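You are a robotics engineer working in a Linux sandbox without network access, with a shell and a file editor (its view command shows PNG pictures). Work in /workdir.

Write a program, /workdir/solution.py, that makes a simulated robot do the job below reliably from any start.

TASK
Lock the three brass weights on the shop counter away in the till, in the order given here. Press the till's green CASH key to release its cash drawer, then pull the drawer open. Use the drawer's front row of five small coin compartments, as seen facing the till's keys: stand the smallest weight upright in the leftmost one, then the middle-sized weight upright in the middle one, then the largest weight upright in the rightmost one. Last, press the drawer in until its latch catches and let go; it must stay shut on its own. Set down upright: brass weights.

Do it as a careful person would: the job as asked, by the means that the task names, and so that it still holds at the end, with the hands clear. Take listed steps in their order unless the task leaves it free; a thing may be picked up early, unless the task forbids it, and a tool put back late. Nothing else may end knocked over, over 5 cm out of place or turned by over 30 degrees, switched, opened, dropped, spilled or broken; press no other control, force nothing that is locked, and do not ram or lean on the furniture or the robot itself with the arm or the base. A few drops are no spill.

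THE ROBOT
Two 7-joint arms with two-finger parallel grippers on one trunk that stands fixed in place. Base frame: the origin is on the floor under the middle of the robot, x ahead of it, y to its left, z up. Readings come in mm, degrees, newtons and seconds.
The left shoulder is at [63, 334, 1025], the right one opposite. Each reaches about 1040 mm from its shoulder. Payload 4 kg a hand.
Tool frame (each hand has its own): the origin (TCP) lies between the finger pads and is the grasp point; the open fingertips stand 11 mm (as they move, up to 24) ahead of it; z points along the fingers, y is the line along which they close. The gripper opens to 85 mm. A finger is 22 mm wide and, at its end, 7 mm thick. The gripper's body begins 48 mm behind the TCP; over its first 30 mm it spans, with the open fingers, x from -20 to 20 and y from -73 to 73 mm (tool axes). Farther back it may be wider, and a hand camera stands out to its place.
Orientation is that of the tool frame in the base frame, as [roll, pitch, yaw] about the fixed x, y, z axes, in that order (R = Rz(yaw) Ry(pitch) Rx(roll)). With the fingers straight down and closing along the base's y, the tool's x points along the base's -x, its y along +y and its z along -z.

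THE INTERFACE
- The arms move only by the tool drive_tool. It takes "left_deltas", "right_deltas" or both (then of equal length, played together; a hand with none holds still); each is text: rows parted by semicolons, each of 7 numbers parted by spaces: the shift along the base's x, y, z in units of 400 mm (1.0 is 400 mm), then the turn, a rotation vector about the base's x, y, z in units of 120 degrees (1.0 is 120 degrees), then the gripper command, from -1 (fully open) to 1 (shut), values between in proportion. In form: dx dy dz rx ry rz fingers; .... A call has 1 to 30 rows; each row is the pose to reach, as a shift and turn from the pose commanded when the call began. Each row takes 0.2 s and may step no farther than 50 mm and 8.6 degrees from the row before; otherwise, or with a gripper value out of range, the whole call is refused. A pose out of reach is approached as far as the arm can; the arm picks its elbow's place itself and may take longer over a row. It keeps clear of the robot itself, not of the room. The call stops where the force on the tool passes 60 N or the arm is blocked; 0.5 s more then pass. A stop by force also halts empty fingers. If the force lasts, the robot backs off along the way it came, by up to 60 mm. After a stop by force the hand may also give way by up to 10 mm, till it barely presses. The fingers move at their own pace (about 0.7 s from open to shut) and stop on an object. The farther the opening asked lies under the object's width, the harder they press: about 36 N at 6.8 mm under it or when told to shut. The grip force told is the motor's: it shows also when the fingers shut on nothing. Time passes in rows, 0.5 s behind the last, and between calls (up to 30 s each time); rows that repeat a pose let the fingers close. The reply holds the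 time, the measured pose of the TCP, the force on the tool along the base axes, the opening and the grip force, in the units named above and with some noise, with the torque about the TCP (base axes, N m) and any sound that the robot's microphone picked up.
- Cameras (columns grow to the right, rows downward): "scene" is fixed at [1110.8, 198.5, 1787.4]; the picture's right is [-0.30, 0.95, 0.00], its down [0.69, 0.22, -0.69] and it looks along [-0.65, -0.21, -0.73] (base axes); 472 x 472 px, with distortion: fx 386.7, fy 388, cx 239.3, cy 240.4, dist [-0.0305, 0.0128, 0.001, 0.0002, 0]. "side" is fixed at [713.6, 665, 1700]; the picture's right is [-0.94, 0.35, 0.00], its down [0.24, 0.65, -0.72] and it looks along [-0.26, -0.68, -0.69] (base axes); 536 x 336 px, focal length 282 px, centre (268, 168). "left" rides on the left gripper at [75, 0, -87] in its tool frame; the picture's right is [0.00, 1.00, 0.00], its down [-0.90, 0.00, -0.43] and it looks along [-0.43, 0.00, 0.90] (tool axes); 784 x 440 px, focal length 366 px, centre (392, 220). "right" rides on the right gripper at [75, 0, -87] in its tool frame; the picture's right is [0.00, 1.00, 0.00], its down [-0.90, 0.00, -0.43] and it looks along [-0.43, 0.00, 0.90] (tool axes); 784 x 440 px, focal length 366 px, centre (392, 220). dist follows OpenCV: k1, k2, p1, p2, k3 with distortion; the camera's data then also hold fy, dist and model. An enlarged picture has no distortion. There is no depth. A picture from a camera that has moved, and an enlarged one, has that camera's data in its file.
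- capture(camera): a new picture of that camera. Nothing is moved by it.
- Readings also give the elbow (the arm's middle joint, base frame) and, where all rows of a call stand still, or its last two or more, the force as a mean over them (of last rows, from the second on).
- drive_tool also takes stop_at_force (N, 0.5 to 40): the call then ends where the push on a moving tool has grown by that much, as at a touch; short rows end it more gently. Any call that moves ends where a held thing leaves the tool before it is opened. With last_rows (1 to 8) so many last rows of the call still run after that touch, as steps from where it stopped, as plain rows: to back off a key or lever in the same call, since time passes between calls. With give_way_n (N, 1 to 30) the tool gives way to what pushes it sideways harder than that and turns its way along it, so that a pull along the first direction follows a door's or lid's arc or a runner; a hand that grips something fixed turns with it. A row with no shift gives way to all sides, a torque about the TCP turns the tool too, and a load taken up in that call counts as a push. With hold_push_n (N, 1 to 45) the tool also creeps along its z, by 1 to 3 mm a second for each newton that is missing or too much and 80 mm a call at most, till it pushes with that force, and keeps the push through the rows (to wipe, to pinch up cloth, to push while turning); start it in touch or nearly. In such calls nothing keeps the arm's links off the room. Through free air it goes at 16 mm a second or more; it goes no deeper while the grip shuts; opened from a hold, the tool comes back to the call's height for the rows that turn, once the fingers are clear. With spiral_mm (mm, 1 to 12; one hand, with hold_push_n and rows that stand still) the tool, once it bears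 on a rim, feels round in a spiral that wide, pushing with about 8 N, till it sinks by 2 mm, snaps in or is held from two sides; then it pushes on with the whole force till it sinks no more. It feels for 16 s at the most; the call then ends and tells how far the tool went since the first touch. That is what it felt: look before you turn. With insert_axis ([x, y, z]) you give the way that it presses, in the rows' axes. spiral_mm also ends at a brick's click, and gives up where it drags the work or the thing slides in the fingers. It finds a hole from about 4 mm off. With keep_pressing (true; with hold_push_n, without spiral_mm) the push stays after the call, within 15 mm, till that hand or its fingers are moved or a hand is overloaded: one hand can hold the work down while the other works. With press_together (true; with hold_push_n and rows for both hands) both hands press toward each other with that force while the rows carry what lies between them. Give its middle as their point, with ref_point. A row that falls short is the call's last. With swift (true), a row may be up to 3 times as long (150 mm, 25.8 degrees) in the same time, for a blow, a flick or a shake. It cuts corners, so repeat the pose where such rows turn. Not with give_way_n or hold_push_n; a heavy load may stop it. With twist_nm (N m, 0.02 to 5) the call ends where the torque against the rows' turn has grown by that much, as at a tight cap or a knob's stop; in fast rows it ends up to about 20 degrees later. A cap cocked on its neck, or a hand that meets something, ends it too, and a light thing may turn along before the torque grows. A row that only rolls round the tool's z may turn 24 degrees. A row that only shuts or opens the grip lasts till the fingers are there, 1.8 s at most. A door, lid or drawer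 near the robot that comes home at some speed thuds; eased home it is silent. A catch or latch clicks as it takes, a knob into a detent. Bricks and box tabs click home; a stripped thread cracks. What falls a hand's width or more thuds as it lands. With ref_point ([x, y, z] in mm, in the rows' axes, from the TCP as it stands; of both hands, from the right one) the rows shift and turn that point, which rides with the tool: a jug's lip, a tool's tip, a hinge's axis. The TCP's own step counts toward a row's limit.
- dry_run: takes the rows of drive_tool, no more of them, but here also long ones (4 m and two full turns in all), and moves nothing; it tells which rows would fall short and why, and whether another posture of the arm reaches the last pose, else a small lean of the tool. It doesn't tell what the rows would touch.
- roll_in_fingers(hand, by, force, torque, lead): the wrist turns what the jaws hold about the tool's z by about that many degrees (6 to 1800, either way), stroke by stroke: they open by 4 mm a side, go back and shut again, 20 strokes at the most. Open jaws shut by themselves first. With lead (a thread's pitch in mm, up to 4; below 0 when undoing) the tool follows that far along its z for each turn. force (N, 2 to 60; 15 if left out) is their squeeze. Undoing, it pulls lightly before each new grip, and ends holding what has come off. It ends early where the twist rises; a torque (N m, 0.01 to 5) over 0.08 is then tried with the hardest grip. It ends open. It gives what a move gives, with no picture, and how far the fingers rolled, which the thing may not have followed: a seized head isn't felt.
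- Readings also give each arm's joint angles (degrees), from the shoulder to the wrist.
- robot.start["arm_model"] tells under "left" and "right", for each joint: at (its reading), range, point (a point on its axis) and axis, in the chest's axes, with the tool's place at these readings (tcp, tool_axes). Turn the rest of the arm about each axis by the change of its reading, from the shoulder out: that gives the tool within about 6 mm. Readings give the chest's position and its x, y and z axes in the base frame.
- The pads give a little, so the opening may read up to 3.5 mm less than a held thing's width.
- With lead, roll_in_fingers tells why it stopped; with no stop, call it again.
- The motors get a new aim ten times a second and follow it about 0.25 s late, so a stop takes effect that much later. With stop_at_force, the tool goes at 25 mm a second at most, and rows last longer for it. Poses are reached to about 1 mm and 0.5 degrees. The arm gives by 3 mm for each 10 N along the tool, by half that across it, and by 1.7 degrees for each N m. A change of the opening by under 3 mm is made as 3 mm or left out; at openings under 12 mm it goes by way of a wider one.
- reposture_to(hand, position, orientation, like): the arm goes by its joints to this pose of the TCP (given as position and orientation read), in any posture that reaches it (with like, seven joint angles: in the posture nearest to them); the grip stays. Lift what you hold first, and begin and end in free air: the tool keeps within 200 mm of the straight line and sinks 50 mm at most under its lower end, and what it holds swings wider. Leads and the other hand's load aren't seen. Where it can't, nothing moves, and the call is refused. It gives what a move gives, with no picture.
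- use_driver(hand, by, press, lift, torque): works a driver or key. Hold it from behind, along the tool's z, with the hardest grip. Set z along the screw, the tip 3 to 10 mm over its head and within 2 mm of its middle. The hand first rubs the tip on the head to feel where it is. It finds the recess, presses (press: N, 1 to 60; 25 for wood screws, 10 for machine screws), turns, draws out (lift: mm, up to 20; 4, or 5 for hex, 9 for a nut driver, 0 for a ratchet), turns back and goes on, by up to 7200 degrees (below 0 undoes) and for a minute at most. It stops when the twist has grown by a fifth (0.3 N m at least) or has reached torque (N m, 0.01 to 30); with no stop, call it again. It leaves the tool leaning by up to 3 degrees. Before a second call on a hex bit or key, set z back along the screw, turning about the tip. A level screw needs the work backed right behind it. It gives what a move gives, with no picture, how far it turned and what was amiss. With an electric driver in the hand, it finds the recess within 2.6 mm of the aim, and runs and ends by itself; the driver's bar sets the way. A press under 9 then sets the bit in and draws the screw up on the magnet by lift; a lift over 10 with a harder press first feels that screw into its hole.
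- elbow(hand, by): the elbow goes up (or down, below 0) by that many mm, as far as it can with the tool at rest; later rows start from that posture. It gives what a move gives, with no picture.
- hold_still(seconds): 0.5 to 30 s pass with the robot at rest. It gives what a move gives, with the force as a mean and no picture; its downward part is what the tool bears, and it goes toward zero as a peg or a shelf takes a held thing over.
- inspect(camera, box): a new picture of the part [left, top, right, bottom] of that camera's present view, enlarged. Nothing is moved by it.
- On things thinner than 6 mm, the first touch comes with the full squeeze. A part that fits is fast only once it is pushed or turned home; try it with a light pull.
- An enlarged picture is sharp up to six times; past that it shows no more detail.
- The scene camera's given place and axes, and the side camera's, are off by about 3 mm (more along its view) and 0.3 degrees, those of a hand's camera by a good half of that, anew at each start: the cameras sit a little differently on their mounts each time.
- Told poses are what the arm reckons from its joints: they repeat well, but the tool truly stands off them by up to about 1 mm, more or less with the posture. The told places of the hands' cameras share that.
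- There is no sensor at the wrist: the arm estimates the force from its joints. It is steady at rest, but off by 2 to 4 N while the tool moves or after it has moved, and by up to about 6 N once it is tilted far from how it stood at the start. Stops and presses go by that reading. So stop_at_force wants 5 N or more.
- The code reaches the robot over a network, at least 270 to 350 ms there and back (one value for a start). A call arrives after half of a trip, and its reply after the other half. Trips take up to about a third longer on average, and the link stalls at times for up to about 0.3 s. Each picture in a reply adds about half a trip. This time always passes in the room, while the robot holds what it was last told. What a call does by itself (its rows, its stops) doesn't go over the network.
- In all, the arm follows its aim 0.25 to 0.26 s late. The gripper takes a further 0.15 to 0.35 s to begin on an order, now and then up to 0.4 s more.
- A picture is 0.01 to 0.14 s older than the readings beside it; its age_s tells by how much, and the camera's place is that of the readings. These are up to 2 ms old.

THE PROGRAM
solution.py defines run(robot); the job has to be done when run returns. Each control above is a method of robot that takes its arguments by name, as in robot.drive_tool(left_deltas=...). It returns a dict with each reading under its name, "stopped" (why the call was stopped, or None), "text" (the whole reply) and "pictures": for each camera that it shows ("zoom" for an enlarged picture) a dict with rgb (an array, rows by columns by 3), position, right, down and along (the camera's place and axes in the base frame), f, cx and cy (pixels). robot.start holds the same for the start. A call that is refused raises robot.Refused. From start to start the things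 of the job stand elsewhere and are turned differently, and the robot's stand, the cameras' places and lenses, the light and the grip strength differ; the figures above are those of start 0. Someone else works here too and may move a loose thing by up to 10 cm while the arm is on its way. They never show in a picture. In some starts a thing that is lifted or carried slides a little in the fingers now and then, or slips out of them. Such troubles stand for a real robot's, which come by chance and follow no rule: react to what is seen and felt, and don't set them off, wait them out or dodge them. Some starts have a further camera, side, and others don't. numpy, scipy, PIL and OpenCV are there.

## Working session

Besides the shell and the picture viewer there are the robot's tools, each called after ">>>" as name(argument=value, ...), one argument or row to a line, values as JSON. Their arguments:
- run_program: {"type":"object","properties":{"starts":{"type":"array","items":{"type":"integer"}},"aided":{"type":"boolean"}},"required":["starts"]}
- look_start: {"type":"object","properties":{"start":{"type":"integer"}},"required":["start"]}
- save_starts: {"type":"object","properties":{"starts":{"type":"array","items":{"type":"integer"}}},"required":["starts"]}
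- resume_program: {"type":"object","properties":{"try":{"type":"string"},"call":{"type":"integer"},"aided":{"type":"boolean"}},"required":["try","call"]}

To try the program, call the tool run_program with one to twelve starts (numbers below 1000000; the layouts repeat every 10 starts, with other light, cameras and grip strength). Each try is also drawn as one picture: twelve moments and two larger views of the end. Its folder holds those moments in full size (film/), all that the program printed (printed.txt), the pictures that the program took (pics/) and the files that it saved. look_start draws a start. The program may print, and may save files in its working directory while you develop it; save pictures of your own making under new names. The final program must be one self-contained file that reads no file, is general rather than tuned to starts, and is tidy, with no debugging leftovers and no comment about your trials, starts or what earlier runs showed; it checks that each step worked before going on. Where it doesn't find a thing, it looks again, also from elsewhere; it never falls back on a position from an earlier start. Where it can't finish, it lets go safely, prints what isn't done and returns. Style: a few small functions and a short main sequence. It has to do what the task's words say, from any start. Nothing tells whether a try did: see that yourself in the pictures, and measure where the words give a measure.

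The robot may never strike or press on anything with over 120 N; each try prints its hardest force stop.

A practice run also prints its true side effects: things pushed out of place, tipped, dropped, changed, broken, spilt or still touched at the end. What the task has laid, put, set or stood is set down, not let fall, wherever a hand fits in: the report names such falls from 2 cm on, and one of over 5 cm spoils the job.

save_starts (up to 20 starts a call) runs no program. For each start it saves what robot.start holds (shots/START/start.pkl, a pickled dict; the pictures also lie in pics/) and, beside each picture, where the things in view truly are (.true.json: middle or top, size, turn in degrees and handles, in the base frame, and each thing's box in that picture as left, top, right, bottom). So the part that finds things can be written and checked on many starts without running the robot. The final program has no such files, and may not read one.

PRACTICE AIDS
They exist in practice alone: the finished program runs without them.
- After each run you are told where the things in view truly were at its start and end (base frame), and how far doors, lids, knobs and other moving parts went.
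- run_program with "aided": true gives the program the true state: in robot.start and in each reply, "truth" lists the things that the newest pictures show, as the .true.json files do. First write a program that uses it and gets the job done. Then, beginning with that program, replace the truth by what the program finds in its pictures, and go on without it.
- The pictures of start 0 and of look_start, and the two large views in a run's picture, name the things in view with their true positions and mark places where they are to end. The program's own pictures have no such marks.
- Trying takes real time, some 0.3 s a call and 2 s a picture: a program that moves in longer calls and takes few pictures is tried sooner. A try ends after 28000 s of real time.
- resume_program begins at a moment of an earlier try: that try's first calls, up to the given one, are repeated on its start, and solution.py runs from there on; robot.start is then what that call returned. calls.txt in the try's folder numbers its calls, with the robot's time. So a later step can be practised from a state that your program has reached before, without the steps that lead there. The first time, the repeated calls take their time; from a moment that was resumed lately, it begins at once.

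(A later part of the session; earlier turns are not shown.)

>>> run_program(
  starts=[80,81,82,83,84,85,86,87,88,89],
  aided=true,
)

```text
start 80: the program ran to its end; ended at 463 s after 165 calls; force stops 0; side effects: none; picture: runs/029_start80/film.png
truly, at the start (base frame, mm): till cash key middle [667.0, -289.0, 1034.0], slid to -0.0 (shut 0.0, open 2.0); till cash drawer middle [715.0, -170.0, 916.0], slid to 0.0 (shut 0.0, open 300.0); small brass weight middle [670.0, 69.0, 897.0], turned 90.0 degrees; left till coin slot top [633.0, -45.0, 903.0], turned -90.0 degrees; middle brass weight middle [650.0, 359.0, 902.0], turned 90.0 degrees; large brass weight middle [650.0, 269.0, 910.0], turned 90.0 degrees; till one key middle [690.0, -145.0, 1041.0], slid to -0.0 (shut 0.0, open 2.0)
truly, at the end (base frame, mm): till cash key middle [667.0, -289.0, 1034.0], slid to -0.0 (shut 0.0, open 2.0); till cash drawer middle [715.0, -170.0, 916.0], slid to -0.0 (shut 0.0, open 300.0); small brass weight middle [637.0, -44.0, 920.0], turned 57.0 degrees; middle brass weight middle [641.0, -170.0, 925.0], turned 86.0 degrees; large brass weight middle [632.0, -294.0, 933.0], turned 62.0 degrees; till one key middle [690.0, -145.0, 1041.0], slid to -0.0 (shut 0.0, open 2.0); till five key middle [713.0, -169.0, 1048.0], slid to -0.0 (shut 0.0, open 2.0); till void key middle [736.0, -289.0, 1056.0], slid to -0.0 (shut 0.0, open 2.0); rubber stamp middle [640.0, 169.0, 919.0], turned 90.0 degrees
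truly, parts that move: till cash key slides from 0 (shut) to 2 (open) mm: -0 at the start, -0 to 1.4 on the way, -0 at the end; till cash drawer slides from 0 (shut) to 300 (open) mm: 0 at the start, 0 to 221.2 on the way, -0 at the end; till one key slides from 0 (shut) to 2 (open) mm: -0 at the start, -0 to -0 on the way, -0 at the end; till five key slides from 0 (shut) to 2 (open) mm: -0 at the start, -0 to -0 on the way, -0 at the end; till void key slides from 0 (shut) to 2 (open) mm: -0 at the start, -0 to -0 on the way, -0 at the end; shop counter fourth drawer slides from 0 (shut) to 340 (open) mm: 0 at the start, 0 to 0 on the way, 0 at the end; shop counter third drawer slides from 0 (shut) to 340 (open) mm: 0 at the start, 0 to 0 on the way, 0 at the end

start 81: the program ran to its end; ended at 433 s after 169 calls; force stops 0; side effects: none; picture: runs/029_start81/film.png
truly, at the start (base frame, mm): till cash key middle [717.0, -339.0, 1034.0], slid to -0.0 (shut 0.0, open 2.0); till cash drawer middle [765.0, -220.0, 916.0], slid to 0.0 (shut 0.0, open 300.0); small brass weight middle [720.0, 10.0, 897.0], turned 90.0 degrees; middle brass weight middle [700.0, 300.0, 902.0], turned 90.0 degrees; large brass weight middle [700.0, 210.0, 910.0], turned 90.0 degrees
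truly, at the end (base frame, mm): till cash key middle [717.0, -339.0, 1034.0], slid to -0.0 (shut 0.0, open 2.0); till cash drawer middle [765.0, -220.0, 916.0], slid to -0.0 (shut 0.0, open 300.0); small brass weight middle [686.0, -99.0, 920.0], turned 45.0 degrees; middle brass weight middle [687.0, -218.0, 925.0], turned 39.0 degrees; third till coin slot top [683.0, -220.0, 903.0], turned -90.0 degrees; large brass weight middle [682.0, -345.0, 933.0], turned 60.0 degrees; right till coin slot top [683.0, -345.0, 903.0], turned -90.0 degrees; till one key middle [740.0, -195.0, 1041.0], slid to -0.0 (shut 0.0, open 2.0); till five key middle [763.0, -219.0, 1048.0], slid to -0.0 (shut 0.0, open 2.0); till void key middle [786.0, -339.0, 1056.0], slid to -0.0 (shut 0.0, open 2.0); rubber stamp middle [690.0, 110.0, 919.0], turned 90.0 degrees
truly, parts that move: till cash key slides from 0 (shut) to 2 (open) mm: -0 at the start, -0 to 1.5 on the way, -0 at the end; till cash drawer slides from 0 (shut) to 300 (open) mm: 0 at the start, 0 to 220.6 on the way, -0 at the end; till one key slides from 0 (shut) to 2 (open) mm: -0 at the start, -0 to -0 on the way, -0 at the end; till five key slides from 0 (shut) to 2 (open) mm: -0 at the start, -0 to -0 on the way, -0 at the end; till void key slides from 0 (shut) to 2 (open) mm: -0 at the start, -0 to -0 on the way, -0 at the end; shop counter fourth drawer slides from 0 (shut) to 340 (open) mm: 0 at the start, 0 to 0 on the way, 0 at the end; queue back button slides from 0 (shut) to 4 (open) mm: -0 at the start, -0 to -0 on the way, -0 at the end; shop counter third drawer slides from 0 (shut) to 340 (open) mm: 0 at the start, 0 to 0 on the way, 0 at the end

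start 82: the program ran to its end; ended at 604 s after 237 calls; force stops 0; side effects: none; picture: runs/029_start82/film.png
truly, at the start (base frame, mm): till cash key middle [617.0, -289.0, 1034.0], slid to -0.0 (shut 0.0, open 2.0); till cash drawer middle [665.0, -170.0, 916.0], slid to 0.0 (shut 0.0, open 300.0); small brass weight middle [620.0, 83.0, 897.0], turned 90.0 degrees; middle brass weight middle [600.0, 373.0, 902.0], turned 90.0 degrees; large brass weight middle [600.0, 283.0, 910.0], turned 90.0 degrees; rubber stamp middle [590.0, 183.0, 919.0], turned 90.0 degrees; till one key middle [640.0, -145.0, 1041.0], slid to -0.0 (shut 0.0, open 2.0)
truly, at the end (base frame, mm): till cash key middle [617.0, -289.0, 1034.0], slid to -0.0 (shut 0.0, open 2.0); till cash drawer middle [665.0, -170.0, 916.0], slid to -0.0 (shut 0.0, open 300.0); small brass weight middle [586.0, -44.0, 920.0], turned 90.0 degrees; middle brass weight middle [589.0, -168.0, 925.0], turned 76.0 degrees; large brass weight middle [585.0, -295.0, 933.0], turned 75.0 degrees; till one key middle [640.0, -145.0, 1041.0], slid to -0.0 (shut 0.0, open 2.0); till five key middle [663.0, -169.0, 1048.0], slid to -0.0 (shut 0.0, open 2.0); till void key middle [686.0, -289.0, 1056.0], slid to -0.0 (shut 0.0, open 2.0); rubber stamp middle [590.0, 183.0, 919.0], turned 90.0 degrees
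truly, parts that move: till cash key slides from 0 (shut) to 2 (open) mm: -0 at the start, -0 to 1.4 on the way, -0 at the end; till cash drawer slides from 0 (shut) to 300 (open) mm: 0 at the start, 0 to 218.5 on the way, -0 at the end; till one key slides from 0 (shut) to 2 (open) mm: -0 at the start, -0 to -0 on the way, -0 at the end; till five key slides from 0 (shut) to 2 (open) mm: -0 at the start, -0 to -0 on the way, -0 at the end; till void key slides from 0 (shut) to 2 (open) mm: -0 at the start, -0 to -0 on the way, -0 at the end; shop counter fourth drawer slides from 0 (shut) to 340 (open) mm: 0 at the start, 0 to 0 on the way, 0 at the end; next customer button slides from 0 (shut) to 4 (open) mm: -0 at the start, -0 to -0 on the way, -0 at the end; queue back button slides from 0 (shut) to 4 (open) mm: -0 at the start, -0 to -0 on the way, -0 at the end

start 83: the program ran to its end; ended at 605 s after 234 calls; force stops 0; side effects: none; picture: runs/029_start83/film.png
truly, at the start (base frame, mm): till cash key middle [667.0, -339.0, 1034.0], slid to -0.0 (shut 0.0, open 2.0); till cash drawer middle [715.0, -220.0, 916.0], slid to 0.0 (shut 0.0, open 300.0); small brass weight middle [670.0, 150.0, 897.0], turned 90.0 degrees; left till coin slot top [633.0, -95.0, 903.0], turned -90.0 degrees; middle brass weight middle [650.0, 440.0, 902.0], turned 90.0 degrees; third till coin slot top [633.0, -220.0, 903.0], turned -90.0 degrees; large brass weight middle [650.0, 350.0, 910.0], turned 90.0 degrees; right till coin slot top [633.0, -345.0, 903.0], turned -90.0 degrees; till one key middle [690.0, -195.0, 1041.0], slid to -0.0 (shut 0.0, open 2.0)
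truly, at the end (base frame, mm): till cash key middle [667.0, -339.0, 1034.0], slid to -0.0 (shut 0.0, open 2.0); till cash drawer middle [715.0, -220.0, 916.0], slid to -0.0 (shut 0.0, open 300.0); small brass weight middle [636.0, -96.0, 920.0], turned 90.0 degrees; middle brass weight middle [636.0, -220.0, 925.0], turned 44.0 degrees; large brass weight middle [640.0, -343.0, 933.0], turned 35.0 degrees; till one key middle [690.0, -195.0, 1041.0], slid to -0.0 (shut 0.0, open 2.0); till five key middle [713.0, -219.0, 1048.0], slid to -0.0 (shut 0.0, open 2.0); till void key middle [736.0, -339.0, 1056.0], slid to -0.0 (shut 0.0, open 2.0)
truly, parts that move: till cash key slides from 0 (shut) to 2 (open) mm: -0 at the start, -0 to 1.4 on the way, -0 at the end; till cash drawer slides from 0 (shut) to 300 (open) mm: 0 at the start, 0 to 221 on the way, -0 at the end; till one key slides from 0 (shut) to 2 (open) mm: -0 at the start, -0 to -0 on the way, -0 at the end; till five key slides from 0 (shut) to 2 (open) mm: -0 at the start, -0 to -0 on the way, -0 at the end; till void key slides from 0 (shut) to 2 (open) mm: -0 at the start, -0 to -0 on the way, -0 at the end; shop counter fourth drawer slides from 0 (shut) to 340 (open) mm: 0 at the start, 0 to 0 on the way, 0 at the end; shop counter third drawer slides from 0 (shut) to 340 (open) mm: 0 at the start, 0 to 0 on the way, 0 at the end

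start 84: the program ran to its end; ended at 509 s after 190 calls; force stops 0; side effects: none; picture: runs/029_start84/film.png
truly, at the start (base frame, mm): till cash key middle [676.0, 267.0, 1034.0], slid to -0.0 (shut 0.0, open 2.0); till cash drawer middle [626.0, 385.0, 916.0], slid to 0.0 (shut 0.0, open 300.0); small brass weight middle [445.0, 502.0, 897.0], turned 135.0 degrees; middle brass weight middle [226.0, 693.0, 902.0], turned 135.0 degrees; large brass weight middle [290.0, 629.0, 910.0], turned 135.0 degrees; till one key middle [590.0, 385.0, 1041.0], slid to -0.0 (shut 0.0, open 2.0); till five key middle [624.0, 385.0, 1048.0], slid to -0.0 (shut 0.0, open 2.0); rubber stamp middle [354.0, 552.0, 919.0], turned 135.0 degrees
truly, at the end (base frame, mm): till cash key middle [676.0, 267.0, 1034.0], slid to -0.0 (shut 0.0, open 2.0); till cash drawer middle [626.0, 385.0, 916.0], slid to -0.0 (shut 0.0, open 300.0); small brass weight middle [479.0, 417.0, 920.0], turned -16.0 degrees; middle brass weight middle [569.0, 328.0, 925.0], turned -83.0 degrees; large brass weight middle [655.0, 240.0, 933.0], turned 139.0 degrees; till one key middle [590.0, 385.0, 1041.0], slid to -0.0 (shut 0.0, open 2.0); till five key middle [624.0, 385.0, 1048.0], slid to -0.0 (shut 0.0, open 2.0); till void key middle [725.0, 316.0, 1056.0], slid to -0.0 (shut 0.0, open 2.0); rubber stamp middle [354.0, 552.0, 919.0], turned 135.0 degrees
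truly, parts that move: till cash key slides from 0 (shut) to 2 (open) mm: -0 at the start, -0 to 1.2 on the way, -0 at the end; till cash drawer slides from 0 (shut) to 300 (open) mm: 0 at the start, 0 to 221.5 on the way, -0 at the end; till one key slides from 0 (shut) to 2 (open) mm: -0 at the start, -0 to -0 on the way, -0 at the end; till five key slides from 0 (shut) to 2 (open) mm: -0 at the start, -0 to -0 on the way, -0 at the end; till void key slides from 0 (shut) to 2 (open) mm: -0 at the start, -0 to -0 on the way, -0 at the end; shop counter fourth drawer slides from 0 (shut) to 340 (open) mm: 0 at the start, 0 to 0 on the way, 0 at the end

start 85: the program ran to its end; ended at 458 s after 175 calls; force stops 0; side effects: none; picture: runs/029_start85/film.png
truly, at the start (base frame, mm): till cash key middle [667.0, -289.0, 1034.0], slid to -0.0 (shut 0.0, open 2.0); till cash drawer middle [715.0, -170.0, 916.0], slid to 0.0 (shut 0.0, open 300.0); small brass weight middle [670.0, 162.0, 897.0], turned 90.0 degrees; left till coin slot top [632.0, -45.0, 903.0], turned -90.0 degrees; middle brass weight middle [650.0, 452.0, 902.0], turned 90.0 degrees; large brass weight middle [650.0, 362.0, 910.0], turned 90.0 degrees; right till coin slot top [632.0, -295.0, 903.0], turned -90.0 degrees
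truly, at the end (base frame, mm): till cash key middle [667.0, -289.0, 1034.0], slid to -0.0 (shut 0.0, open 2.0); till cash drawer middle [715.0, -170.0, 916.0], slid to -0.0 (shut 0.0, open 300.0); small brass weight middle [636.0, -45.0, 920.0], turned 90.0 degrees; middle brass weight middle [639.0, -170.0, 925.0], turned 59.0 degrees; large brass weight middle [631.0, -295.0, 933.0], turned 60.0 degrees; till one key middle [690.0, -145.0, 1041.0], slid to -0.0 (shut 0.0, open 2.0); till five key middle [713.0, -169.0, 1048.0], slid to -0.0 (shut 0.0, open 2.0); till void key middle [736.0, -289.0, 1056.0], slid to -0.0 (shut 0.0, open 2.0)
truly, parts that move: till cash key slides from 0 (shut) to 2 (open) mm: -0 at the start, -0 to 1.4 on the way, -0 at the end; till cash drawer slides from 0 (shut) to 300 (open) mm: 0 at the start, 0 to 220.4 on the way, -0 at the end; till five key slides from 0 (shut) to 2 (open) mm: -0 at the start, -0 to -0 on the way, -0 at the end; till one key slides from 0 (shut) to 2 (open) mm: -0 at the start, -0 to -0 on the way, -0 at the end; till void key slides from 0 (shut) to 2 (open) mm: -0 at the start, -0 to -0 on the way, -0 at the end; shop counter fourth drawer slides from 0 (shut) to 340 (open) mm: 0 at the start, 0 to 0 on the way, 0 at the end; shop counter third drawer slides from 0 (shut) to 340 (open) mm: 0 at the start, 0 to 0 on the way, 0 at the end

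start 86: the program ran to its end; ended at 464 s after 180 calls; force stops 0; side effects: none; picture: runs/029_start86/film.png
truly, at the start (base frame, mm): till cash key middle [717.0, -389.0, 1034.0], slid to -0.0 (shut 0.0, open 2.0); till cash drawer middle [765.0, -270.0, 916.0], slid to 0.0 (shut 0.0, open 300.0); small brass weight middle [720.0, 113.0, 897.0], turned 90.0 degrees; middle brass weight middle [700.0, 403.0, 902.0], turned 90.0 degrees; large brass weight middle [700.0, 313.0, 910.0], turned 90.0 degrees
truly, at the end (base frame, mm): till cash key middle [717.0, -389.0, 1034.0], slid to -0.0 (shut 0.0, open 2.0); till cash drawer middle [765.0, -270.0, 916.0], slid to -0.0 (shut 0.0, open 300.0); small brass weight middle [686.0, -146.0, 920.0], turned 0.0 degrees; middle brass weight middle [682.0, -271.0, 925.0], turned 44.0 degrees; large brass weight middle [682.0, -396.0, 933.0], turned 60.0 degrees; till one key middle [740.0, -245.0, 1041.0], slid to -0.0 (shut 0.0, open 2.0); till five key middle [763.0, -269.0, 1048.0], slid to -0.0 (shut 0.0, open 2.0); till void key middle [786.0, -389.0, 1056.0], slid to -0.0 (shut 0.0, open 2.0)
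truly, parts that move: till cash key slides from 0 (shut) to 2 (open) mm: -0 at the start, -0 to 1.5 on the way, -0 at the end; till cash drawer slides from 0 (shut) to 300 (open) mm: 0 at the start, 0 to 219.7 on the way, -0 at the end; till one key slides from 0 (shut) to 2 (open) mm: -0 at the start, -0 to -0 on the way, -0 at the end; till five key slides from 0 (shut) to 2 (open) mm: -0 at the start, -0 to -0 on the way, -0 at the end; till void key slides from 0 (shut) to 2 (open) mm: -0 at the start, -0 to -0 on the way, -0 at the end; shop counter fourth drawer slides from 0 (shut) to 340 (open) mm: 0 at the start, 0 to 0 on the way, 0 at the end; queue back button slides from 0 (shut) to 4 (open) mm: -0 at the start, -0 to -0 on the way, -0 at the end; shop counter third drawer slides from 0 (shut) to 340 (open) mm: 0 at the start, 0 to 0 on the way, 0 at the end

start 87: the program ran to its end; ended at 568 s after 224 calls; force stops 0; side effects: none; picture: runs/029_start87/film.png
truly, at the start (base frame, mm): till cash key middle [617.0, -289.0, 1034.0], slid to -0.0 (shut 0.0, open 2.0); till cash drawer middle [665.0, -170.0, 916.0], slid to 0.0 (shut 0.0, open 300.0); small brass weight middle [620.0, 238.0, 897.0], turned 90.0 degrees; middle brass weight middle [600.0, 528.0, 902.0], turned 90.0 degrees; large brass weight middle [600.0, 438.0, 910.0], turned 90.0 degrees; till one key middle [640.0, -145.0, 1041.0], slid to -0.0 (shut 0.0, open 2.0); till five key middle [663.0, -169.0, 1048.0], slid to -0.0 (shut 0.0, open 2.0); till void key middle [686.0, -289.0, 1056.0], slid to -0.0 (shut 0.0, open 2.0)
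truly, at the end (base frame, mm): till cash key middle [617.0, -289.0, 1034.0], slid to -0.0 (shut 0.0, open 2.0); till cash drawer middle [665.0, -170.0, 916.0], slid to -0.0 (shut 0.0, open 300.0); small brass weight middle [586.0, -45.0, 920.0], turned 90.0 degrees; middle brass weight middle [590.0, -171.0, 925.0], turned 85.0 degrees; large brass weight middle [582.0, -296.0, 933.0], turned 50.0 degrees; till one key middle [640.0, -145.0, 1041.0], slid to -0.0 (shut 0.0, open 2.0); till five key middle [663.0, -169.0, 1048.0], slid to -0.0 (shut 0.0, open 2.0); till void key middle [686.0, -289.0, 1056.0], slid to -0.0 (shut 0.0, open 2.0)
truly, parts that move: till cash key slides from 0 (shut) to 2 (open) mm: -0 at the start, -0 to 1.5 on the way, -0 at the end; till cash drawer slides from 0 (shut) to 300 (open) mm: 0 at the start, 0 to 219.8 on the way, -0 at the end; till one key slides from 0 (shut) to 2 (open) mm: -0 at the start, -0 to -0 on the way, -0 at the end; till five key slides from 0 (shut) to 2 (open) mm: -0 at the start, -0 to -0 on the way, -0 at the end; till void key slides from 0 (shut) to 2 (open) mm: -0 at the start, -0 to -0 on the way, -0 at the end; shop counter fourth drawer slides from 0 (shut) to 340 (open) mm: 0 at the start, 0 to 0 on the way, 0 at the end; next customer button slides from 0 (shut) to 4 (open) mm: -0 at the start, -0 to -0 on the way, -0 at the end; queue back button slides from 0 (shut) to 4 (open) mm: -0 at the start, -0 to -0 on the way, -0 at the end

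start 88: the program ran to its end; ended at 486 s after 191 calls; force stops 0; side effects: none; picture: runs/029_start88/film.png
truly, at the start (base frame, mm): till cash key middle [747.0, 267.0, 1034.0], slid to -0.0 (shut 0.0, open 2.0); till cash drawer middle [697.0, 385.0, 916.0], slid to 0.0 (shut 0.0, open 300.0); small brass weight middle [515.0, 503.0, 897.0], turned 135.0 degrees; middle brass weight middle [296.0, 694.0, 902.0], turned 135.0 degrees; large brass weight middle [359.0, 631.0, 910.0], turned 135.0 degrees; rubber stamp middle [423.0, 553.0, 919.0], turned 135.0 degrees
truly, at the end (base frame, mm): till cash key middle [747.0, 267.0, 1034.0], slid to -0.0 (shut 0.0, open 2.0); till cash drawer middle [697.0, 385.0, 916.0], slid to -0.0 (shut 0.0, open 300.0); small brass weight middle [551.0, 417.0, 920.0], turned 135.0 degrees; middle brass weight middle [643.0, 331.0, 925.0], turned 138.0 degrees; large brass weight middle [726.0, 237.0, 933.0], turned 135.0 degrees; till one key middle [661.0, 385.0, 1041.0], slid to -0.0 (shut 0.0, open 2.0); till five key middle [694.0, 385.0, 1048.0], slid to -0.0 (shut 0.0, open 2.0); till void key middle [795.0, 316.0, 1056.0], slid to -0.0 (shut 0.0, open 2.0); rubber stamp middle [423.0, 553.0, 919.0], turned 135.0 degrees
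truly, parts that move: till cash key slides from 0 (shut) to 2 (open) mm: -0 at the start, -0 to 1.4 on the way, -0 at the end; till cash drawer slides from 0 (shut) to 300 (open) mm: 0 at the start, 0 to 219.9 on the way, -0 at the end; till five key slides from 0 (shut) to 2 (open) mm: -0 at the start, -0 to -0 on the way, -0 at the end; till one key slides from 0 (shut) to 2 (open) mm: -0 at the start, -0 to -0 on the way, -0 at the end; till void key slides from 0 (shut) to 2 (open) mm: -0 at the start, -0 to -0 on the way, -0 at the end; shop counter fourth drawer slides from 0 (shut) to 340 (open) mm: 0 at the start, 0 to 0 on the way, 0 at the end

start 89: the program ran to its end; ended at 485 s after 183 calls; force stops 0; side effects: none; picture: runs/029_start89/film.png
truly, at the start (base frame, mm): till cash key middle [617.0, -389.0, 1034.0], slid to -0.0 (shut 0.0, open 2.0); till cash drawer middle [665.0, -270.0, 916.0], slid to 0.0 (shut 0.0, open 300.0); small brass weight middle [620.0, 105.0, 897.0], turned 90.0 degrees; middle brass weight middle [600.0, 395.0, 902.0], turned 90.0 degrees; large brass weight middle [600.0, 305.0, 910.0], turned 90.0 degrees; rubber stamp middle [590.0, 205.0, 919.0], turned 90.0 degrees; till one key middle [640.0, -245.0, 1041.0], slid to -0.0 (shut 0.0, open 2.0); order card middle [670.0, 495.0, 881.0], turned -90.0 degrees; till five key middle [663.0, -269.0, 1048.0], slid to -0.0 (shut 0.0, open 2.0)
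truly, at the end (base frame, mm): till cash key middle [617.0, -389.0, 1034.0], slid to -0.0 (shut 0.0, open 2.0); till cash drawer middle [665.0, -270.0, 916.0], slid to -0.0 (shut 0.0, open 300.0); small brass weight middle [586.0, -146.0, 920.0], turned 90.0 degrees; left till coin slot top [583.0, -145.0, 903.0], turned -90.0 degrees; middle brass weight middle [590.0, -272.0, 925.0], turned 75.0 degrees; large brass weight middle [581.0, -396.0, 933.0], turned 60.0 degrees; till one key middle [640.0, -245.0, 1041.0], slid to -0.0 (shut 0.0, open 2.0); till five key middle [663.0, -269.0, 1048.0], slid to -0.0 (shut 0.0, open 2.0); till void key middle [686.0, -389.0, 1056.0], slid to -0.0 (shut 0.0, open 2.0)
truly, parts that move: till cash key slides from 0 (shut) to 2 (open) mm: -0 at the start, -0 to 1.6 on the way, -0 at the end; till cash drawer slides from 0 (shut) to 300 (open) mm: 0 at the start, 0 to 219.5 on the way, -0 at the end; till one key slides from 0 (shut) to 2 (open) mm: -0 at the start, -0 to -0 on the way, -0 at the end; till five key slides from 0 (shut) to 2 (open) mm: -0 at the start, -0 to -0 on the way, -0 at the end; till void key slides from 0 (shut) to 2 (open) mm: -0 at the start, -0 to -0 on the way, -0 at the end; shop counter fourth drawer slides from 0 (shut) to 340 (open) mm: 0 at the start, 0 to 0 on the way, 0 at the end; next customer button slides from 0 (shut) to 4 (open) mm: -0 at the start, -0 to -0 on the way, -0 at the end; shop counter third drawer slides from 0 (shut) to 340 (open) mm: 0 at the start, 0 to 0 on the way, 0 at the end
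```

```bash
cd /workdir; grep -c refused runs/029_*/log.txt; cat runs/029_*/printed.txt | head; grep -h "repose" runs/029_*/log.txt | grep -v " None " | head; for k in 82 83 87; do python brief.py 029_start$k | grep -v "no plan there is no room" | uniq -c | cut -c1-220; done | head -120
```

```text
runs/029_start80/log.txt:0
runs/029_start81/log.txt:1
runs/029_start82/log.txt:0
runs/029_start83/log.txt:0
runs/029_start84/log.txt:0
runs/029_start85/log.txt:0
runs/029_start86/log.txt:0
runs/029_start87/log.txt:0
runs/029_start88/log.txt:0
runs/029_start89/log.txt:0
      1 == runs/029_start82
      1   TILLERR [ 1.3  1.  -0.2]
      4   look sml
      1   PLAN small w 25 g 49 [123, 256, 37] 12 -> [-131, 128, 60] 12
      1    ! left 22 [612.8  64.2 998.4] gap 16.0 0.1 F [0.5, -1. ['stopped in row 5 (left hand): the held thing left the tool; the commanded pose is now the measured one']
      1   look sml
      1   PLAN small w 25 g 49 [120, 257, 37] 12 -> [-131, 128, 60] 12
      2   look sml
      1   PLAN middle w 31 g 55 [102, 544, 37] 0 -> [-127, 0, 60] 0
      1    ! left 30 [668.8 220.4 960.8] gap 22.4 0.2 F [2.0, -0. ['stopped in row 10 (left hand): the held thing left the tool; the commanded pose is now the measured one']
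      1   look sml
      1   PLAN middle w 31 g 55 [172, 461, 37] 0 -> [-127, 0, 60] 0
      2   look sml
      1   PLAN large w 42 g 66 [101, 457, 50] 12 -> [-131, -122, 74] 12
      1   there [37.7  8.7] 0.6100792602350326
      1   look sm
      1   look sml
      1   PLAN large w 42 g 66 [143, 490, 50] 12 -> [-131, -122, 74] 12
      1   look sml
      1   printed: 
      1 == runs/029_start83
      1   TILLERR [ 0.3 -0.6  0.4]
      1   look s
      5   look sml
      1   PLAN small w 25 g 49 [125, 371, 33] 0 -> [-131, 125, 56] 0
      2   look sml
      1   PLAN middle w 31 g 55 [103, 663, 37] 12 -> [-130, 3, 60] 12
      2   look sml
      1   PLAN large w 42 g 66 [102, 578, 49] 32 -> [-133, -118, 72] 32
      1   there [-5.9  1.6] 0.46875904397230966
      1   look sml
      1   PLAN large w 42 g 66 [82, 646, 49] 32 -> [-133, -118, 72] 32
      1    ! left 15 [ 469.9 -270.8 1009.4] gap 33.1 0.1 F [-1.4, ['stopped in row 11 (left hand): the held thing left the tool; the commanded pose is now the measured one']
      1   look sm
      1   look sml large[-42, 25, 44] lean 90/90 err [0.4, -4.5, 1.4]
      1   PLAN large w 42 g 46 [-41, 50, 58] 42 -> [-127, -139, 72] 48
      1   look sml
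      1   printed: 
      1 == runs/029_start87
      1   TILLERR [ 1.7 -0.2 -1.9]
      1   look s
      5   look sml
      1   PLAN small w 25 g 49 [124, 409, 33] 0 -> [-132, 125, 56] 0
      1   landed [0.6 0.5 3.4] True
      2   look sml
      1   PLAN middle w 31 g 55 [104, 699, 37] 0 -> [-128, 0, 60] 0
      2   look sml
      1   PLAN large w 42 g 66 [104, 612, 50] 12 -> [-132, -122, 74] 12
      1    ! left 30 [660.8 393.1 972.4] gap 33.3 0.1 F [-0.7, -0 ['stopped in row 6 (left hand): the held thing left the tool; the commanded pose is now the measured one']
      1   look sml
      1   PLAN large w 42 g 66 [111, 612, 50] 12 -> [-132, -122, 74] 12
      1    ! left 30 [ 625.5   -2.8 1115.3] gap 33.3 0.0 F [0.3,  ['heard: thud', 'stopped in row 25 (left hand): the held thing left the tool; the commanded pose is now the measured one']
      1   look sml
      1   PLAN large w 42 g 66 [144, 214, 50] 22 -> [-134, -120, 73] 22
      1   look sml
      1   printed: 
```

View /workdir/runs/029_start83/film.png

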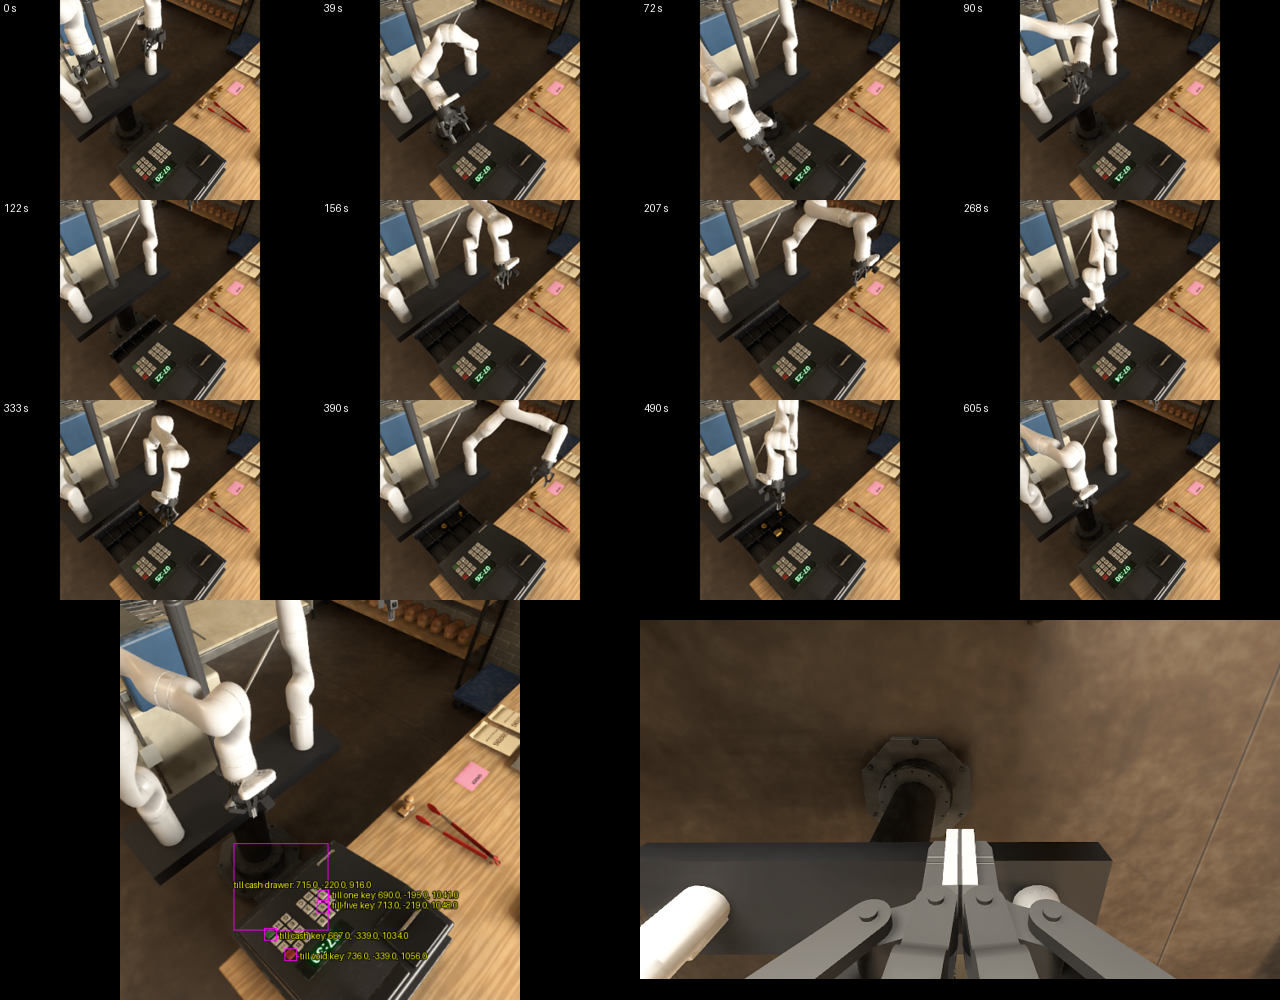

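```bash
cd /workdir && grep -B6 -A5 refused runs/029_start81/log.txt | cut -c1-330; for k in 80 81 84 85 86 88 89; do python brief.py 029_start$k | grep -v "no plan there is no room" | grep -v "look sml$" | uniq -c | cut -c1-200; done | head -70
```

```text
  drive right 4 [ 701.3 -341.7 1075.2] gap 0.0 31.9 F [-0.8, 1.3, 2.3] 74.1 []
  drive right 10 [ 707.5 -341.2 1055.8] gap 0.0 28.8 F [-0.3, 1.2, 4.2] 77.4 ['heard: click', 'stopped in row 10 (right hand): the force on the tool changed by as much as was asked; the commanded pose now ']
  drive right 5 [ 678.7 -341.3 1144.1] gap 0.0 31.2 F [-0.6, 0.7, 1.1] 79.2 []
click True
chosen right 8 16.6 5.0 58 [35, 54]
  repose right [ 640.6 -342.5 1270.5] [ 0.1 18.9  4.1 49.2 -3.6 82.5 93.2] [ 0.8 18.7  5.  49.7 -3.6 82.1 93.3] None 82.0
refused Refused('it found no way there; nothing moved')
  repose right [ 543.  -126.5 1110.9] [ 61.1  37.6   5.7  92.7  73.7  91.3 139.2] [ 62.3  37.8   7.6  92.7  73.1  90.4 139.4] None 87.2
  drive right 1 [ 543.2 -126.8 1110.9] gap 55.1 0.1 F [0.9, -1.7, 2.5] 89.0 []
  drive right 2 [ 543.2 -126.8 1110.9] gap 55.1 0.1 F [1.1, -1.6, 2.4] 90.3 []
  drive right 7 [ 559.9 -143.6  940.5] gap 55.1 0.1 F [1.1, -0.4, 2.7] 92.5 []
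  drive right 9 [ 591.  -173.9  941.2] gap 55.1 0.1 F [2.1, 0.1, 2.1] 95.2 []
      1 == runs/029_start80
      1   TILLERR [0.2 0.4 0.5]
      1   look sml small[120, 238, 12] lean 90/0 err [-3.5, -4.5, -4.2]
      1   PLAN small w 25 g 49 [121, 241, 37] 12 -> [-130, 128, 60] 12
      1   PLAN middle w 31 g 55 [102, 530, 37] 0 -> [-126, 0, 60] 0
      1   PLAN large w 42 g 66 [100, 445, 50] 22 -> [-133, -120, 73] 22
      1   printed: 
      1 == runs/029_start81
      1   refused Refused('it found no way there; nothing moved')
      1   TILLERR [-1.   0.8  1.5]
      1   PLAN small w 25 g 49 [121, 234, 32] 22 -> [-130, 126, 55] 22
      1   PLAN middle w 31 g 55 [104, 521, 37] 12 -> [-130, 3, 60] 12
      1   PLAN large w 42 g 66 [103, 436, 44] 40 -> [-133, -119, 67] 40
      1   printed: 
      1 == runs/029_start84
      1   TILLERR [-0.5  0.5 -1.2]
      1   PLAN small w 25 g 49 [122, 214, 28] 12 -> [-134, 122, 51] 12
      1   PLAN middle w 31 g 55 [100, 499, 37] 0 -> [-127, 0, 60] 0
      1    ! left 30 [386.4 613.2 963.2] gap 22.0 0.1 F [0.0, 0.0 ['stopped in row 11 (left hand): the held thing left the tool; the commanded pose is now the measured one']
      1   look sml middle[174, 434, 16] lean 90/90 err [-1.7, -0.9, -0.7]
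      1   PLAN middle w 31 g 55 [171, 458, 28] 50 -> [-122, 0, 65] 40
      1   landed [-0.2 -0.1  3.1] True
      1   PLAN large w 42 g 66 [101, 409, 51] 0 -> [-135, -125, 74] 0
      1   look sml middle[-135, 1, 40] lean 0/0 err [-3.0, 1.1, -1.4]
      1   printed: 
      1 == runs/029_start85
      1   TILLERR [-1.   0.2  0.3]
      1   look sl
      1   PLAN small w 25 g 49 [124, 332, 33] 0 -> [-131, 125, 56] 0
      1   PLAN middle w 31 g 55 [102, 624, 37] 12 -> [-127, 3, 60] 12
      1   PLAN large w 42 g 66 [102, 537, 50] 22 -> [-134, -120, 73] 22
      1   printed: 
      1 == runs/029_start86
      1   TILLERR [ 0.2 -0.3 -0.4]
      1   look s
      1   PLAN small w 25 g 49 [121, 383, 37] 12 -> [-130, 128, 60] 12
      1   PLAN middle w 31 g 55 [101, 679, 41] 22 -> [-132, 6, 64] 22
      1   PLAN large w 42 g 66 [100, 598, 49] 48 -> [-130, -112, 72] 48
      1   printed: 
      1 == runs/029_start88
      1   TILLERR [-1.1 -0.3 -0.2]
      1   PLAN small w 25 g 49 [125, 216, 37] 12 -> [-131, 128, 60] 12
      1   PLAN middle w 31 g 55 [105, 502, 37] 0 -> [-127, 0, 60] 0
      1   there [-35.3  10.8] 0.0
      1   look sl
      1   PLAN middle w 31 g 55 [197, 470, 37] 0 -> [-127, 0, 60] 0
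      1   PLAN large w 42 g 66 [104, 412, 51] 0 -> [-135, -125, 74] 0
      1   printed: 
      1 == runs/029_start89
      1   TILLERR [-0.3  0.8 -1.6]
      1   look s
      1   PLAN small w 25 g 49 [123, 376, 33] 0 -> [-130, 125, 56] 0
      1   PLAN middle w 31 g 55 [103, 668, 37] 12 -> [-126, 3, 60] 12
      1   PLAN large w 42 g 66 [101, 583, 49] 32 -> [-132, -118, 72] 32
      1   printed: 
```

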